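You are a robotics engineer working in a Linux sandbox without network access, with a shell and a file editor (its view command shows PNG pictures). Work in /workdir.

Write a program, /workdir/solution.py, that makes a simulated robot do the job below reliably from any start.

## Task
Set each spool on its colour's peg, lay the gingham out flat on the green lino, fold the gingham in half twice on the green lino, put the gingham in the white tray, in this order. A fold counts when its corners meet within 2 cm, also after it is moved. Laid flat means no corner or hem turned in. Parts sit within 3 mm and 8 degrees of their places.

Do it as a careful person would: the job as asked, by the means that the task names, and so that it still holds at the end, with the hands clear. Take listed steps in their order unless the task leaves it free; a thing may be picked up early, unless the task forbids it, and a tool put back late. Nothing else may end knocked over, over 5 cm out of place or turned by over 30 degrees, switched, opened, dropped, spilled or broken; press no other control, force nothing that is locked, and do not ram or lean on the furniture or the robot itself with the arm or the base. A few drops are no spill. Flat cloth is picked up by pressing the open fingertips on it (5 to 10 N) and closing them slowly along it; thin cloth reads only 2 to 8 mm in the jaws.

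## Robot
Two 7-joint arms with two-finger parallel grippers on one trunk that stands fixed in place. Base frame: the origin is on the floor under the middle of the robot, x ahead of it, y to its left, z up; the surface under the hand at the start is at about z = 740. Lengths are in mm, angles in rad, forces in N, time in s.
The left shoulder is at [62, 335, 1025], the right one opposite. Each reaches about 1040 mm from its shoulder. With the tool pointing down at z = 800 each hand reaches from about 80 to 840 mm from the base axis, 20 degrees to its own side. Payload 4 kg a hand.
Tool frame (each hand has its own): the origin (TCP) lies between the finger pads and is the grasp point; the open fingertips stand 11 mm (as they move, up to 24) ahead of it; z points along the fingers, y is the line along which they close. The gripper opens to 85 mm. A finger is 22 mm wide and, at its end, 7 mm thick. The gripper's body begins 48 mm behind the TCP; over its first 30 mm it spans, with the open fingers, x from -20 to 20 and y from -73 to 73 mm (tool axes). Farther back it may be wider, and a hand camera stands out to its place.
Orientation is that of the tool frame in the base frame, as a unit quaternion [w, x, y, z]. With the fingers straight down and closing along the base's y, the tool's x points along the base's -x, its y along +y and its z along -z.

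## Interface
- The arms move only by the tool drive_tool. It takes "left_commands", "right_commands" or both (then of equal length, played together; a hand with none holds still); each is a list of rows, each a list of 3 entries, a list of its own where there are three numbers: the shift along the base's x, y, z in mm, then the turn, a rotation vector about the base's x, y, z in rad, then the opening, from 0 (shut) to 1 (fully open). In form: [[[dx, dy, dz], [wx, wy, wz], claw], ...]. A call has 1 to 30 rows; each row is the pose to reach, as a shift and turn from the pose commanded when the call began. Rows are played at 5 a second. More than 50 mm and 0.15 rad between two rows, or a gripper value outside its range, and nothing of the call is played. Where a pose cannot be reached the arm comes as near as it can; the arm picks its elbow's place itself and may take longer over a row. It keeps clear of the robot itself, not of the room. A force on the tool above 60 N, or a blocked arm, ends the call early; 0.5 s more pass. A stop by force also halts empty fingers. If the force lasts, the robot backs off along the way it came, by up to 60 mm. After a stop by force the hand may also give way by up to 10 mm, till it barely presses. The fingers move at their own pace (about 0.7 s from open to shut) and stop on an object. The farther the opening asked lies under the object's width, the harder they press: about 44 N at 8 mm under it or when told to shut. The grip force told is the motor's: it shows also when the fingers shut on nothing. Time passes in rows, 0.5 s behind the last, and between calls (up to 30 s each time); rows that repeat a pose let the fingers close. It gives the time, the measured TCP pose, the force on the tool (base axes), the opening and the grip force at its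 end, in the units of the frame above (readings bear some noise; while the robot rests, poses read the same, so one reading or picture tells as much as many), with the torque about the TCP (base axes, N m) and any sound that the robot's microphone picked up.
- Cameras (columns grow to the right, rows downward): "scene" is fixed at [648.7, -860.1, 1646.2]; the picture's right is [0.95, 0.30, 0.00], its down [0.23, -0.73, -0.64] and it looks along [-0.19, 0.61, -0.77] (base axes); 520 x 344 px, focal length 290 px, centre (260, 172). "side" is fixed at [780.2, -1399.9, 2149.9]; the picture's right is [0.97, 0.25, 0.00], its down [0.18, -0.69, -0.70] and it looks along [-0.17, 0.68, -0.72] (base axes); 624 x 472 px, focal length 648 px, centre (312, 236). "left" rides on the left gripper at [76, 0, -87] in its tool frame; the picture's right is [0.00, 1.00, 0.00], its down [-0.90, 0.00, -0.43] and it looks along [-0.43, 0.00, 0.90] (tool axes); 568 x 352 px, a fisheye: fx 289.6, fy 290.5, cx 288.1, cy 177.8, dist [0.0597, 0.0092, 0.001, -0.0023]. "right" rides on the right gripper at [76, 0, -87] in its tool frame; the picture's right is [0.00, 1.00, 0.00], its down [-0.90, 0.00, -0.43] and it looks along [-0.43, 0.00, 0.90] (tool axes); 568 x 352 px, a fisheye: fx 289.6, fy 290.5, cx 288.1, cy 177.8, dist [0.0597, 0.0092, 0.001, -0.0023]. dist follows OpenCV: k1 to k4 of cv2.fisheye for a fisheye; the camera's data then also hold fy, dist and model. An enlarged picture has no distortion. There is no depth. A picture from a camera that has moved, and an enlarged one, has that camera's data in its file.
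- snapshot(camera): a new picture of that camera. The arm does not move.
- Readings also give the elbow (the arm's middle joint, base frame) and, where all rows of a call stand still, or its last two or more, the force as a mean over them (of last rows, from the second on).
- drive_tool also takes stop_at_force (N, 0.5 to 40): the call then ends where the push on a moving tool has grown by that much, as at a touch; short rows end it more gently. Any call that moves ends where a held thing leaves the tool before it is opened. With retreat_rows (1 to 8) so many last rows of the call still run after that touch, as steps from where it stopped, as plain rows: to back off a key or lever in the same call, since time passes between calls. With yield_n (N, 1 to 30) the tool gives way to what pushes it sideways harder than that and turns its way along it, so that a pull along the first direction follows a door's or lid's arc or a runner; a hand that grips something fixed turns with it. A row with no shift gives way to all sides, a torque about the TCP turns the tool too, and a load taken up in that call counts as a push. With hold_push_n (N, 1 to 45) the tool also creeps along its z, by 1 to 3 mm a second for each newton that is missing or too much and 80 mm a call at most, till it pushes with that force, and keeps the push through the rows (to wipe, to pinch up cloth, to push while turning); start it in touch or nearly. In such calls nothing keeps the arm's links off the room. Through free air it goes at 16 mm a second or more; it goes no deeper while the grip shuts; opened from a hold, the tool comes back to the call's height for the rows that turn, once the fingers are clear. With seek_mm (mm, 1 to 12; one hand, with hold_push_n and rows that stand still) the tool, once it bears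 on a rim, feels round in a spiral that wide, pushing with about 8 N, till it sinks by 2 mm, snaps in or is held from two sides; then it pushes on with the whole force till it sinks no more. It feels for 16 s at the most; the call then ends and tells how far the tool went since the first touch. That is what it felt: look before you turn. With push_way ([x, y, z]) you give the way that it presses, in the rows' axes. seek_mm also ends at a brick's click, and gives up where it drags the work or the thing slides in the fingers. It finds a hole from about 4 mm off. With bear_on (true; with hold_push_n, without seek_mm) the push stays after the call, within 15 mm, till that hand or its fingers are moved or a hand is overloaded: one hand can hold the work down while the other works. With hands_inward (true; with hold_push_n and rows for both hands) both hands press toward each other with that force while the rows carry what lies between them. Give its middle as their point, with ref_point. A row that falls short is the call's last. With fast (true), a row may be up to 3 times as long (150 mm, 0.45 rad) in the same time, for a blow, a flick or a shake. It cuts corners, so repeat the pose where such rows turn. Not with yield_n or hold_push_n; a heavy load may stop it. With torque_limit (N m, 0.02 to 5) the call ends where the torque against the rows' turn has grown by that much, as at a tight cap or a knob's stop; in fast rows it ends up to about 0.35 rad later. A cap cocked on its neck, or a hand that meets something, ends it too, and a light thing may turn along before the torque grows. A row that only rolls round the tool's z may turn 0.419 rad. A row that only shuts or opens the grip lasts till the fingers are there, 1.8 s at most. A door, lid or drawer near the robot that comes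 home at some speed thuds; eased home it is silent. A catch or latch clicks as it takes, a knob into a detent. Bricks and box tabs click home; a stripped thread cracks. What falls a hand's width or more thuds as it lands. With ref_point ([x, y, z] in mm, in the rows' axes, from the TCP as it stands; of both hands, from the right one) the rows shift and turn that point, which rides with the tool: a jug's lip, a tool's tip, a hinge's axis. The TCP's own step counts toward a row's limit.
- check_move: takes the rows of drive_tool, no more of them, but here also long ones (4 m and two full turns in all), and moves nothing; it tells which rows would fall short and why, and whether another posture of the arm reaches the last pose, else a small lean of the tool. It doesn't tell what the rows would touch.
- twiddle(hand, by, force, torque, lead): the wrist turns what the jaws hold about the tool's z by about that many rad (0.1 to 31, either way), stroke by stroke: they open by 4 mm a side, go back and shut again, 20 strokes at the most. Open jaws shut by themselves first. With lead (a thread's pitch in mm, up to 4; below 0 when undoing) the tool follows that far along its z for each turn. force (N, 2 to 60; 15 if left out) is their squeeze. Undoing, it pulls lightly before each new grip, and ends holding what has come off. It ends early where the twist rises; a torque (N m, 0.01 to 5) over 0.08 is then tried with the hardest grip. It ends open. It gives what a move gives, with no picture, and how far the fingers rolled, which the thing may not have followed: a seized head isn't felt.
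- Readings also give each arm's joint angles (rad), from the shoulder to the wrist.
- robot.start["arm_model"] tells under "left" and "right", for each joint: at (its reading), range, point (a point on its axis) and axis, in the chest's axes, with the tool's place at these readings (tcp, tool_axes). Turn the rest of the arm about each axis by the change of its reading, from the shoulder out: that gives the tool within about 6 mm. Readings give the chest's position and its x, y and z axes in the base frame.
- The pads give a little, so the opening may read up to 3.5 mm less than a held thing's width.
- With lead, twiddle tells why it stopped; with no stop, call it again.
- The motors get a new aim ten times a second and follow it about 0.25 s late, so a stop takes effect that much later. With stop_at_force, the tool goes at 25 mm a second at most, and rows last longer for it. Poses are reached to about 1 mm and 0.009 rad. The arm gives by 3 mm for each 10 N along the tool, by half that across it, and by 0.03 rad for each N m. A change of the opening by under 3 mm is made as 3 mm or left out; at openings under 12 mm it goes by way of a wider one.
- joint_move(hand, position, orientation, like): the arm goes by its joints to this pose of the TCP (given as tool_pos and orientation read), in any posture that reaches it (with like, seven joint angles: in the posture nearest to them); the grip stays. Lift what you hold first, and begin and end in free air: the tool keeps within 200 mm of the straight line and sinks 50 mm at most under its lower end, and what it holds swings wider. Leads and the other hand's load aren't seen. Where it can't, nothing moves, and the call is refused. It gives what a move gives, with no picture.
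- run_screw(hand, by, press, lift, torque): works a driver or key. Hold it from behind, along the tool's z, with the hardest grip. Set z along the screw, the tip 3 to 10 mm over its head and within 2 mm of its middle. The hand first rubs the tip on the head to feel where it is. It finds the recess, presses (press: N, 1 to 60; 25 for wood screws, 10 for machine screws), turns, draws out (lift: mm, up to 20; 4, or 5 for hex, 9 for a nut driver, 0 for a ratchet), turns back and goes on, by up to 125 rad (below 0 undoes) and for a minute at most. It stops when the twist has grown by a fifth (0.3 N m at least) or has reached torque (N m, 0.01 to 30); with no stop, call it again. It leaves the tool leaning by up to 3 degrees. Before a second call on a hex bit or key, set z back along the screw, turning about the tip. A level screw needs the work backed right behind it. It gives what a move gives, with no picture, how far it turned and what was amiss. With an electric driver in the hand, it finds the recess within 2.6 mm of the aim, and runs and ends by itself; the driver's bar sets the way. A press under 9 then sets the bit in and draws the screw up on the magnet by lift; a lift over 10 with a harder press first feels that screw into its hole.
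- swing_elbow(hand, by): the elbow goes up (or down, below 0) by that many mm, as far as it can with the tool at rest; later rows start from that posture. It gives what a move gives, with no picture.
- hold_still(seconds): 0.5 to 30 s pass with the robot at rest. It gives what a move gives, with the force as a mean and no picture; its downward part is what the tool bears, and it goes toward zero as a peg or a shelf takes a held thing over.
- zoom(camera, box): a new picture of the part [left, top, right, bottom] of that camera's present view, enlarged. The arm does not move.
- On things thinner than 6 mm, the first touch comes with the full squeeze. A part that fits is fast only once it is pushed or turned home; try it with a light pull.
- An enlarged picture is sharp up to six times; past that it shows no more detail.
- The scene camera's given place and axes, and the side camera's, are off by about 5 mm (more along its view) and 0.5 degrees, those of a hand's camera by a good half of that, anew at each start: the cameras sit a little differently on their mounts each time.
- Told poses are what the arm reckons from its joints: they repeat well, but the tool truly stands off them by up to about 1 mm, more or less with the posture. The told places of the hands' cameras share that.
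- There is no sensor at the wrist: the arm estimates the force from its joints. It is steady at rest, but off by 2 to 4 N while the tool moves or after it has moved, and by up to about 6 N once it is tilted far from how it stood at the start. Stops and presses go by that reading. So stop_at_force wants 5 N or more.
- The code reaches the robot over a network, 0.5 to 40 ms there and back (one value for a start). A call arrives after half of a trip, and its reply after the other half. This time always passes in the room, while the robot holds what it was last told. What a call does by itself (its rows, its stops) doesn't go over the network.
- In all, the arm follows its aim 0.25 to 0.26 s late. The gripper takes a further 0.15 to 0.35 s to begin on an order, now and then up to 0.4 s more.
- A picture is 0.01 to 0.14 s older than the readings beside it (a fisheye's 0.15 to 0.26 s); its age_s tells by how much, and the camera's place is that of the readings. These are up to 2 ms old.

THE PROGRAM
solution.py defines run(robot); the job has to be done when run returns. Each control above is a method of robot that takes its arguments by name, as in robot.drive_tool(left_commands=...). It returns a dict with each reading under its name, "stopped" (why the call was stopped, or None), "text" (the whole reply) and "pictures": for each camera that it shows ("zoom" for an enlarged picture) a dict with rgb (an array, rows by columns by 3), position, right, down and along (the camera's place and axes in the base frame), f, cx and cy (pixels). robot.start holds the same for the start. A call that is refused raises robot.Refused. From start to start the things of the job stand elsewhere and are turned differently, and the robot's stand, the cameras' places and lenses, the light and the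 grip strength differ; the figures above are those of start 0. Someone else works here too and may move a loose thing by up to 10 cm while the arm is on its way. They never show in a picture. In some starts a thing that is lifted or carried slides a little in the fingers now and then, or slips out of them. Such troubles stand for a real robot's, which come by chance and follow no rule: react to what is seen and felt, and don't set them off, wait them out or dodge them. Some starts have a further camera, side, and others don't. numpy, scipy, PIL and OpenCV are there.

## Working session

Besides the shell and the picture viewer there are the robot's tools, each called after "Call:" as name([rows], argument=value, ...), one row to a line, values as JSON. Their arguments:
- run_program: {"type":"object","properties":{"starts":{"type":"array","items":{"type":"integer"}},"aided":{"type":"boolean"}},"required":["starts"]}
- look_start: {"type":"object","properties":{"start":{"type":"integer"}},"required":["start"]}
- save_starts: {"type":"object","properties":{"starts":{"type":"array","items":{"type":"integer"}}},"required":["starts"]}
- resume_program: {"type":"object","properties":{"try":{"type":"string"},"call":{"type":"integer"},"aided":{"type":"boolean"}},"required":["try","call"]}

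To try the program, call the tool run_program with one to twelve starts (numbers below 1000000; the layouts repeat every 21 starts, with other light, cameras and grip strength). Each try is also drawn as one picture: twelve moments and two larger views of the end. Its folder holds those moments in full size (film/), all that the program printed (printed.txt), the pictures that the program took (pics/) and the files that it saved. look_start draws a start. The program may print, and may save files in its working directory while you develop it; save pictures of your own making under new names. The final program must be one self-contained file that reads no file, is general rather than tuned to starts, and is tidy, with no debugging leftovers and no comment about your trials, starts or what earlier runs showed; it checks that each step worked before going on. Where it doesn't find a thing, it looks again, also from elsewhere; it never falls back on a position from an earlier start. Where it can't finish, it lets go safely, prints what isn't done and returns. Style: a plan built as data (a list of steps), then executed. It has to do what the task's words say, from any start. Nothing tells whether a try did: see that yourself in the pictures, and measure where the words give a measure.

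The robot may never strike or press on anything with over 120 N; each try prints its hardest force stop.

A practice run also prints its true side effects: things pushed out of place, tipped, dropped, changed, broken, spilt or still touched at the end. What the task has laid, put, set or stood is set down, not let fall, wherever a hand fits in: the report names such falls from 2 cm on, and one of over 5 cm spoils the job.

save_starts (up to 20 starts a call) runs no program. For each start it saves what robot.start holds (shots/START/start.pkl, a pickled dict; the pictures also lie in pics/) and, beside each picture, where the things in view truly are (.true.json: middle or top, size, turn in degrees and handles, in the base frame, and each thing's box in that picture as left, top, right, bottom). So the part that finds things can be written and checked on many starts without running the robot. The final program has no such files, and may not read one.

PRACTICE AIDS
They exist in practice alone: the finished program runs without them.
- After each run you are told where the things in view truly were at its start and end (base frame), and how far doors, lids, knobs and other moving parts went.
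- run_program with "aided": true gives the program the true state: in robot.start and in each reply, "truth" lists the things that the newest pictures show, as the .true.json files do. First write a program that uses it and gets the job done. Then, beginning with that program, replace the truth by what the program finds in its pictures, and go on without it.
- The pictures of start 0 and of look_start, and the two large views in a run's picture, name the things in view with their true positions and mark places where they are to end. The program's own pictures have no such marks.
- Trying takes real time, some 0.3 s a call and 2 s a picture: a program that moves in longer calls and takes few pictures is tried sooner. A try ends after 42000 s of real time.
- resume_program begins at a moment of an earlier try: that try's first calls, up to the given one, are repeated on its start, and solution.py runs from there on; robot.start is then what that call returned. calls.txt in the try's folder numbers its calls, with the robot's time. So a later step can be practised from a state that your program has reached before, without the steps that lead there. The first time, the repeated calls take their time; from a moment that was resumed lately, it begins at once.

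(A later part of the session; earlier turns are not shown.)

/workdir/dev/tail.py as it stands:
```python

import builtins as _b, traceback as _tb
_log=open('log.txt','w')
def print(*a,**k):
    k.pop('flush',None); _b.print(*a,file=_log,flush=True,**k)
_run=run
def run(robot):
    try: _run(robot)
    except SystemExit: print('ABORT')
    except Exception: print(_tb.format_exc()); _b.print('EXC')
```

```bash
cd /workdir && cat dev/fold.py dev/plan.py
```

```text
# ---------------------------------------------------------------- folding

FOLD_X, FOLD_DRAG, FOLD_WIDTH, FOLD_STROKE = 365.0, 330.0, 44.0, 20.0
FOLD_TILT = 0.17
EDGE_DEPTH, TOW_LEAN, EAR = 26.0, 1.18, 34.0
CORNER_FALL, HEM_SLACK, FOLD_LEAD = np.array([25.0, 26.0]), 10.0, 13.0
SIDEWAYS_POSTURE = [-1.2, 1.3, -1.2, 1.9, 0.25, 0.9, 1.7]
TRAILER, FRONT_SHIFT = 135.0, 12.0


def towed(hitch, facing, bend, goal):
    """The places and headings of a cloth's front that is towed by way of the bend to the goal, and its slew at each."""
    path = []
    for aim in (bend, goal):
        for place in np.linspace(hitch, aim, int(norm(aim - hitch) / 15) + 2)[1:]:
            slew = wrap(heading(place - hitch) - facing)
            hitch, facing = place, facing + norm(place - hitch) * np.sin(slew) / TRAILER
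            path.append((*hitch, facing, slew))


def tow_path(hitch, facing, tray, lead):
    """The tow that keeps the cloth between the tray's walls and slews it least toward its open side."""
    axes = np.array([tray.way, across(tray.way)])

    def cost(path):
        ahead, aside = axes @ (path[:, :2] - tray.middle).T
        turn, slew = wrap(path[:, 2] - heading(tray.way)), np.maximum(path[:, 3], -0.5 * path[:, 3])
        behind = np.linspace(-EDGE_DEPTH, 2 * lead + EDGE_DEPTH, 12)[:, None]
        off = abs(aside - behind * turn)[ahead - behind > -TRAY_HALF].max()
        return (slew[ahead > -TRAY_HALF - 40].max() / 0.3) ** 2 + (slew.max() / 0.6) ** 2 + (off / 24) ** 2

    paths = [towed(hitch, facing, hitch + length * toward(facing + slew), tray.middle + [lead, aside] @ axes)
             for length, slew, aside in lattice((40, 80, 120, 160), np.linspace(-0.75, 0.75, 16), np.arange(-20, 21, 5))]
    return min(paths, key=cost)


def tow_pose(point, facing, lean):
    """The right hand's pose for towing that way, turned outward if the wrist would come too near the shoulder."""
    poses = (by_fingertips(point, way + 1.5 * np.pi, -lean * toward(way)) for way in facing + np.arange(0, 1.5, 0.02))
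    return next(pose for pose in poses if norm(to_wrist("right", pose)) > 268)


class Folder:
    """Folds the cloth twice and tows it into the tray."""

    def __init__(self, cloth, tray):
        self.cloth, self.tray, self.bench, self.arms = cloth, tray, cloth.bench, cloth.arms
        self.half = self.near = self.facing = None

    def check_fold(self, outline, size, most_flaw):
        """Layers that do not lie on each other make the outline larger than it should be."""
        self.cloth.sheet = sheet = Sheet(outline)
        excess = np.array([sheet.extent(way) for way in (across(self.facing), self.facing)]) - size[:, None]
        self.near = sheet.middle
        state(f"FOLD u {excess[0]} v {excess[1]} flaw {sheet.flaw:.1f} miss {miss()}")  # dev
        if abs(excess).max() > 16 or excess.mean(1).max() > 12 or sheet.flaw > most_flaw:
            raise Trouble("the corners do not meet")

    def check_strip(self):
        self.check_fold(self.cloth.inspect(self.near)[0], self.half * [1, 2], 15)

    def check_square(self):
        """Checks the twice folded cloth, and that it lies either in the tray or well clear of it."""
        self.tray.find()
        self.check_fold(self.find_square(), self.half, 12)
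        closeup(self)  # dev
        sheet = self.cloth.sheet
        if not self.tray.holds(sheet.corners) and self.tray.beyond(sheet.edge_middles(self.facing)).min() < 95:
            raise Trouble("the gingham lies on or against the tray's rim")

    def check_tray(self):
        self.check_square()
        if not self.tray.holds(self.cloth.sheet.corners):
            raise Trouble("the gingham is not inside the tray")

    def take_middle(self):
        """Pinches both ends of the stripe's edge that runs across the middle of the cloth."""
        cloth, bench = self.cloth, self.bench
        ends = dict(zip(HANDS, cloth.sheet.edge_middles(toward(np.pi / 2))[::2]))
        span = ends["left"] - ends["right"]
        way, inward = across(unit(span)), {hand: -side_of(hand) * unit(span) for hand in HANDS}
        wave = 1j * np.sign(stripes(cloth.view, ends["right"], way, unit(span), norm(span) - 4).imag)

        def pose(hand):
            yaw = heading(span) + np.pi * (hand == "right")
            return cloth.off_the_edge(over_table(ends[hand] + FROM_HEM * inward[hand], yaw, FOLD_WIDTH), inward[hand])

        bench.travel_both({hand: pose(hand).shifted(52 * UP).but(width=FULL_OPENING) for hand in HANDS})
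        for hand in HANDS:
            view = Map([bench.picture(hand, FINGERTIPS)], TABLE + 2, ends[hand], 60, 0.5)
            seen = stripes(view, ends[hand], way, inward[hand], 4 + CHECK)
            print("  middle off", round(np.angle(seen / wave) / (2 * np.pi) * CHECK, 1), round(abs(seen), 3))  # dev
            ends[hand] = ends[hand] + np.angle(seen / wave) / (2 * np.pi) * CHECK * way
        cloth.pinch({hand: pose(hand) for hand in HANDS})

    def fold_once(self):
        """Lifts the cloth by the middles of its side hems till both halves hang, and lays it down toward the robot."""
        cloth, arms = self.cloth, self.arms
        self.half = np.array([cloth.sheet.extent(way).mean() / 2 for way in np.eye(2)])
        drop = self.half[0]
        self.take_middle()
        left, right = (fingertips(arms.pose(hand))[:2] for hand in HANDS)
        gap, end = norm(left - right) + 1, np.array([FOLD_X, cloth.place[1]])

        def stage(xy, height, line=np.pi / 2):
            return {hand: by_fingertips(at(xy + side_of(hand) * gap / 2 * toward(line), TABLE + height),
                                        line + np.pi * (hand == "right"), hand=hand) for hand in HANDS}

        cloth.move_abreast([stage((left + right) / 2, height, heading(left - right)) for height in (98, drop + 13)] +
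                           [stage(end + [FOLD_DRAG, 0], drop + 13)], step=30)
        arms.rest(1.0)
        state("hang")  # dev
        cloth.check_hold(HANDS)
        way_down = ((FOLD_DRAG, drop - 12), (0.65 * FOLD_DRAG, drop - 45), (60, 26), (35, 11), (FOLD_STROKE - 5, 8))
        cloth.move_abreast([stage(end + [back, 0], height) for back, height in way_down], step=25)
        arms.grip({hand: 34 for hand in HANDS})
        cloth.press(HANDS, 3)
        cloth.bear({hand: [arms.pose(hand).shifted([-FOLD_STROKE, 0, 0])] for hand in HANDS}, 3)
        arms.move({hand: [arms.pose(hand).shifted([-8, 0, rise]) for rise in (20, 60)] for hand in HANDS}, step=15)
        self.near, self.facing = end + [drop / 2, 0], toward(-np.pi / 2)

    def take_fold(self, end, along, way, depth):
        """Pins the cloth that deep behind the end of a fold which faces that way, and sweeps the fold against the pin."""
        hand, cloth, arms = "left", self.cloth, self.arms

        def pose(shut):
            width = (1 - shut) * (depth + 12)
            height = 4.5 - width / 2 * np.sin(FOLD_TILT) + tip_ahead(width) - tip_ahead(0)
            middle = end + 13 * along + (6 - depth / 2 - 0.42 * shut * (depth + 12)) * way
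            return by_fingertips(at(middle, TABLE + height), heading(along), -FOLD_TILT * way, hand).but(width=width)

        self.bench.park("right")
        self.bench.travel_both({hand: pose(0).shifted(12 * UP)})
        cloth.press([hand], PINCH_PUSH)
        sunk = (arms.pose(hand).p - pose(0).p) * UP
        cloth.bear({hand: [pose(shut).shifted(sunk) for shut in np.linspace(0, 1, 8)[1:]]}, PINCH_PUSH)
        cloth.bear({hand: [arms.pose(hand).but(width=0)]}, PINCH_PUSH)
        cloth.rise([hand], 20)
        state(f"fold taken 20 {miss()}")  # dev
        cloth.check_hold([hand])

    def take_edge(self, raised, grip, aside, least):
        """Raises an edge through those poses of the left hand and shuts the right one on its faces, coming in that much aside."""
        bench, arms = self.bench, self.arms
        raised = [arms.pose("left").shifted(-12 * UP)] + raised
        bench.go("left", *raised[1:], step=20)
        state(f"K seen {miss()}")  # dev
        wait, close, inside = (grip.shifted(aside + deep * grip.axes[:, 2] + rise * UP)
                               for deep, rise in ((-90, 25), (-28, 3), (EDGE_DEPTH, 0)))
        bench.swing_to("right", wait.shifted(at(-40 * grip.lean, 75)), SIDEWAYS_POSTURE)
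        print("  joints", arms.last["right_joint angles"])  # dev
        self.cloth.check_hold(["left"])
        bench.go("right", wait, close, step=25)
        bench.go("right", inside, step=15)
        eye(bench, "right")  # dev
        arms.go("right", *[inside.blend(inside.shifted(-aside).but(width=14), t) for t in (0.25, 0.5, 0.75, 1)])
        arms.grip({"right": 0})
        state("pinched K"); eye(bench, "right")  # dev
        if arms.opening("right") < least:
            bench.go("right", inside, close, wait, step=15)
            bench.go("left", *raised[::-1], step=20)
            arms.grip({"left": PINCH_WIDTH})
            raise Trouble("not all the layers are in the fingers")

    def take_end(self):
        """Raises the right end's hems by the fold till they run straight up from their corners, and takes them near those."""
        end, other_end, corner = (self.cloth.sheet.corner(way) for way in ((-1, -1), (-1, 1), (1, -1)))
        along, hem = unit(other_end - end), unit(corner - end)
        self.take_fold(end, along, across(along), 20)
        corner, reach = at(end + self.half[0] * hem, TABLE + 4), self.half[0] - 13
        ways = [unit(at(inward * along - np.cos(slope) * hem, np.sin(slope)))
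                for slope, inward in ((0.35, 0.14), (0.65, 0.23), (0.97, 0.35))]
        grip = by_fingertips(corner + EAR * ways[-1] - at(4 * (along + hem), 0), np.pi + heading(along), 0.98 * along)
        self.take_edge([by_fingertips(corner + reach * way, np.pi / 2, (0.25, -0.25), "left") for way in ways],
                       grip.but(width=FULL_OPENING), at(-14 * hem, 0), 1.9)
        return reach - EAR - 3

    def lower_corner(self, start):
        """Where the corners that stay on the lino are seen, and the way of their hem from there."""
        view = Map([self.bench.picture("right", WIDE)], TABLE + 4, start + [0, 230], 100)
        patch = view.seen & (view.warmth > 0.11) & (self.bench.table.at(self.cloth.wood, view.xy) < 0.5)
        outlines = view.outlines(view.grown(view.grown(patch & (view.xy[..., 1] > start[1] + 165), -1.5), 1.5))
        top(view, outlines[:1])  # dev
        corner = max(find_corners(view, outlines[0]) if outlines else [], key=lambda corner: corner.xy.sum(), default=None)
        inward = corner and corner.hem_toward(corner.xy - [100, 0]).along
        state(f"K+ seen {corner.xy} q {corner.quality:.2f} from start {corner.xy - start} inward {np.degrees(wrap(heading(inward) - np.pi)):.1f}")  # dev
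        if not corner or norm(corner.xy - start - [10, 235]) > 60 or inward[0] > -0.9:
            raise Trouble("the lower corners are out of place")
        return corner.xy, inward

    def turn_over(self, gap):
        """Carries the held end over the other one and lays its corners on those that it sees there."""
        cloth, arms = self.cloth, self.arms

        def stage(xy, height, turned, tilt, inward=toward(np.pi), landed=0.0):
            turn = wrap(heading(inward) - np.pi)
            span = (gap - landed * HEM_SLACK) * inward - landed * FOLD_LEAD * across(inward)
            return {"left": by_fingertips(at(xy + span, TABLE + height), np.pi / 2 + turned * np.pi + turn,
                                          (0.45 - 0.1 * turned, 0), "left"),
                    "right": by_fingertips(at(xy, TABLE + height), 2 * np.pi + turn,
                                           (-0.38 * np.sin(turned * np.pi), tilt), "right")}

        now = {hand: arms.pose(hand) for hand in HANDS}
        start = np.array([FOLD_X + 15 + gap, min(fingertips(now["left"])[1], -88)])
        level, spans, stages = stage(start, 170, 0.1, 0.5), [norm(fingertips(now["right"]) - fingertips(now["left"])), gap], []
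        for t in (0.25, 0.5, 0.75, 1):
            left, right = (now[hand].blend(level[hand], t) for hand in HANDS)
            span = fingertips(right) - fingertips(left)
            stages.append({"left": left, "right": right.shifted(np.interp(t, [0, 1], spans) * unit(span) - span)})
        cloth.move_abreast(stages + [stage(start - [0, 30], 145, 0.1, 0.5)], step=25)
        state("hem level")  # dev
        cloth.check_hold(HANDS)
        way_over = ((20, 135, 0.35, 0.2), (90, 135, 0.55, 0.0), (145, 95, 0.9, -0.2))
        cloth.move_abreast([stage(start + [0, ahead], *rest) for ahead, *rest in way_over], step=20)
        cloth.check_hold(HANDS)
        corner, inward = self.lower_corner(start)
        self.facing = back = across(inward)
        end = corner + CORNER_FALL @ [inward, back] + HEM_SLACK * inward
        cloth.move_abreast([stage(end + short * back, height, 1, -0.2, inward, landed)
                            for short, height, landed in ((30, 48, 0.7), (8, 22, 1), (0, 13, 1))], step=15)
        state(f"laid {miss()} {fingertips(arms.pose('right'))}")  # dev
        cloth.brush_down(["left"], inward)
        arms.go("right", arms.pose("right").shifted(at(-HEM_SLACK * inward, 0)))
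        cloth.brush_down(["right"], -back)
        self.near = corner + self.half @ [inward, back] / 2

    def fold_twice(self):
        """Takes the right end of the folded cloth by its two corners and lays it on the left end."""
        self.turn_over(self.take_end())
        self.bench.go_home()

    def find_square(self):
        """The outline of the folded cloth, on the lino or in the tray."""
        tray = self.tray
        view = Map([self.bench.look("right", self.near, 400, box=WIDE)], TABLE + 6, self.near, 230)
        in_tray, at_tray = (view.box(tray.middle, tray.way, half, half) for half in (TRAY_INSIDE, TRAY_HALF + 22))
        white = np.percentile(view.saturation[in_tray & view.seen], 25) if (in_tray & view.seen).any() else 0
        cloth = view.gingham((self.bench.table.at(self.cloth.wood, view.xy) > 0.5) & ~in_tray)
        cloth &= ~at_tray | (view.saturation > max(white + 0.12, 0.2))
        outlines = view.outlines(view.grown(view.grown(view.grown(view.grown(cloth, -2), 10), -20), 12))
        top(view, outlines[:1])  # dev
        if not outlines or area(outlines[0]) < 100 ** 2:
            raise Trouble("the folded gingham is not where it was")
        return view.outlines(view.filled(hull(view.xy[cloth & view.grown(view.filled(outlines[0]), 5)])))[0]

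    def take_front(self):
        """Raises the near end of the second fold with the left hand, so that the right one can take its middle."""
        arms = self.arms
        near, far = (self.cloth.sheet.corner(self.facing + side * across(self.facing)) for side in (-1, 1))
        along = unit(far - near)
        back = across(along)
        self.take_fold(near, along, -back, 28)
        raised = [by_fingertips(at(near + out * along + 25 * back, TABLE + height), heading(along), -0.1 * back, "left")
                  for out, height in ((20, 32), (34, 70))]
        middle = (near + far) / 2 + FRONT_SHIFT * along + 4 * back
        grip = by_fingertips(at(middle, TABLE + 48), np.pi + heading(along), TOW_LEAN * back)
        self.take_edge(raised, grip.but(width=62), 8 * UP, 2.6)
        self.bench.move({"left": raised[:1], "right": [arms.pose("right").shifted(at(-FRONT_SHIFT * along, 0))]}, step=20)
        arms.grip({"left": 24})
        self.bench.go("left", *[arms.pose("left").shifted(at(-30 * along, rise)) for rise in (25, 100)], step=20)
        state(f"hem held {miss()}")  # dev
        self.bench.park("left")

    def tow(self):
        """Draws the held cloth over the rim into the tray."""
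        hand, arms, tray = "right", self.arms, self.tray
        held, lead = arms.pose(hand), self.half[1] / 2 - EDGE_DEPTH - 3
        path = tow_path(fingertips(held)[:2], heading(-held.lean), tray, lead)
        to_go = np.linalg.norm(path[:, :2] - path[-1, :2], axis=1)
        heights = np.minimum(np.interp(to_go, (0, 25, 70, 140), (14, 34, 58, 76)), 48 + 9 * np.arange(len(path)))
        leans = np.interp(to_go, (0, 70, 250), (0.3, 1, TOW_LEAN))
        arms.go(hand, *[tow_pose(at((x, y), TABLE + height), facing, lean)
                        for (x, y, facing, _), height, lean in zip(path, heights, leans)])
        state(f"hem landed {miss()}")  # dev
        self.facing = -unit(arms.pose(hand).lean)
        self.near = fingertips(arms.pose(hand))[:2] - lead * self.facing
        if norm(fingertips(arms.pose(hand))[:2] - path[-1, :2]) > 25:
            raise Trouble("the gingham stayed behind")
        self.cloth.brush_down([hand], self.facing, 7)

    def put_away(self):
        if not self.tray.holds(self.cloth.sheet.corners):
            self.take_front()
            self.tow()
            self.bench.go_home()


# ---------------------------------------------------------------- the plan

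Step = collections.namedtuple("Step", "name act let_go steps_back tries")


def make_plan(bench):
    spools, tray = Spools(bench), Tray(bench)
    cloth = Cloth(bench, spools, tray)
    folder = Folder(cloth, tray)
    return [
        Step("look the table over", bench.get_ready, bench.go_home, 0, 3),
        Step("set each spool on its peg", spools.set_all, spools.recover, 0, 4),
        Step("make room on the lino", cloth.make_room, cloth.let_go, 0, 3),
        Step("lay the gingham out flat", cloth.lay_flat, cloth.let_go, 0, 8),
        Step("fold the gingham in half", folder.fold_once, cloth.let_go, 1, 6),
        Step("make sure of the first fold", folder.check_strip, cloth.let_go, 2, 6),
        Step("fold it in half again", folder.fold_twice, cloth.let_go, 1, 8),
        Step("make sure of the second fold", folder.check_square, cloth.let_go, 4, 6),
        Step("put the gingham in the tray", folder.put_away, cloth.let_go, 1, 8),
        Step("make sure that it lies folded in the tray", folder.check_tray, cloth.let_go, 6, 6),
        Step("make sure that the spools are still on their pegs", spools.set_all, spools.recover, 0, 3),
        Step("take the hands clear", bench.go_home, bench.go_home, 0, 2),
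    ]


def run(robot):
    bench = Bench(robot)
    plan, done, failures = make_plan(bench), 0, collections.Counter()
    plan = dev_plan(robot, plan)  # dev
    while done < len(plan):
        step = plan[done]
        try:
            print(stamp(), "==", step.name)  # dev
            step.act()
            done += 1
        except Exception as trouble:
            print(_tb.format_exc()[-500:]) if not isinstance(trouble, Trouble) else 0  # dev
            print(f"could not {step.name}: {trouble}")
            with contextlib.suppress(Trouble, robot.Refused):
                step.let_go()
            failures[step.name] += 1
            done -= step.steps_back
            if failures[step.name] >= step.tries or bench.is_late():
                print("not done:", "; ".join(left.name for left in plan[done:]))
                return
    print("the job is done")
```

```bash
cd /workdir && cat dev/e95.py; cut -c1-260 runs/247_start256/calls.txt | head -30; cat dev/bench.py | head -60; cat dev/mk.sh dev/all.sh
```

```text
def run(robot):
    B=begin(robot,300); A=B.arms; B.go_home(); C=Cloth(B,None,None); F=Folder(C,None)
    def tell(tag,hands):
        print(stamp(),tag,*[f"{h[0]} tip {A.pose(h).p[2]-TABLE-tip_ahead(A.opening(h)):.1f} F {A.force(h)} w {A.opening(h)}" for h in hands])
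    bear=C.bear
    def spy(paths,push):
        tell('  before',paths); bear(paths,push); tell('  after ',paths)
    C.bear=spy
    with contextlib.suppress(Trouble): F.take_fold(np.array([372.,-112]),toward(-.04),toward(-.04-np.pi/2),28)
    print(A.last['text'][:600])
    C.bear=bear
    for yaw in (0.3,2.0,3.7):
        B.travel_both({'left':over_table((500,-60),yaw)}); tell(f'yaw {yaw}',['left']); C.press(['left'],6); tell('   pressed',['left'])
1 7.9 s joint_move
2 16.1 s joint_move
3 22.7 s drive_tool
4 23.8 s drive_tool
5 25.1 s drive_tool
6 27.1 s drive_tool
7 27.8 s drive_tool
8 28.5 s drive_tool
9 31.0 s drive_tool
10 32.4 s drive_tool
11 37.5 s drive_tool
12 38.8 s drive_tool
13 43.9 s drive_tool
14 45.3 s drive_tool


# ---------------------------------------------------------------- the hands at the table

TIME_ALLOWED = 1300.0
LOOK_LEAN = 0.245
CLEAR_Z = TABLE + 125
HOME_POSTURE = [-0.3, 0.25, -0.25, 1.55, 0.05, 1.38, 0.0]


class Trouble(Exception):
    """A move or a grip did not go as it should."""


def hand_shape(pose):
    """Balls (x, y, z, radius) that fill the hand."""
    half, tip = pose.width / 2, tip_ahead(pose.width)
    finger = [(x, half + 4.5, tip - back, 4.5) for x in (-7, 0, 7) for back in (4.5, 12)]
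    finger += [(x, half + 8, tip - back, 8) for x in (-4, 4) for back in (22, 34)]
    finger += [(0, half + 16, -28, 16), (0, 25 + half / 2, -55, 22)]
    body = [(0, 0, -70, 25), (0, 0, -105, 45), (0, 0, -150, 48), (0, 0, -200, 48), (0, 0, -260, 50),
            (76, 0, -98, 28), (50, 0, -125, 28), (-45, 0, -135, 26)]
    balls = np.concatenate([finger, np.array(finger) * [1, -1, 1, 1], body])
    return np.column_stack([pose.p + balls[:, :3] @ pose.axes.T, balls[:, 3]])


def clearance(view, levels, pose):
    """The hand's least distance from the things in levels, which maps a height to the distance from those that high."""
    balls, least = hand_shape(pose), 1e3
    for height, distance in levels.items():
        over = np.maximum(balls[:, 2] - height, 0)
        low = over < balls[:, 3]
        if low.any():
            least = min(least, (view.at(distance, balls[low, :2]) - np.sqrt(balls[low, 3] ** 2 - over[low] ** 2)).min())
    return least


def eye_pose(hand, xy, height, yaw=None, slant=np.zeros(2)):
    """The pose in which the hand's camera looks down on this place from that height over the table."""
    yaw = mid_yaw(hand, xy) if yaw is None else easy_yaw(hand, xy, yaw)
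    pose = Pose((0, 0, 0), yaw, slant - LOOK_LEAN * toward(yaw))
    pose = pose.but(p=at(xy - height * slant, TABLE + height) - pose.axes @ CAMERA_AT)
    wrist = to_wrist(hand, pose)
    return pose.shifted(unit(wrist) * (np.clip(norm(wrist), 285, 690) - norm(wrist)))


def parked(hand):
    place = np.array([400.0, side_of(hand) * 480, TABLE + 330])
    return Pose(place, mid_yaw(hand, place))


class Bench:
    """The robot's hands and cameras, and what they have seen of the table."""

    def __init__(self, robot):
        self.robot, self.arms = robot, Arms(robot)
        self.offsets, self.gains = {hand: np.zeros(3) for hand in HANDS}, {}
        self.overview, self.table = [], None

    def is_late(self):
#!/bin/bash
cd /workdir; f=""; for n in "$@"; do f="$f dev/$n.py"; done
cat $f dev/tail.py > solution.py && python3 -m py_compile solution.py && date
#!/bin/bash
/workdir/dev/mk.sh motion see seecloth bench spools tray cloth fold plan log clog x full "$@"
```

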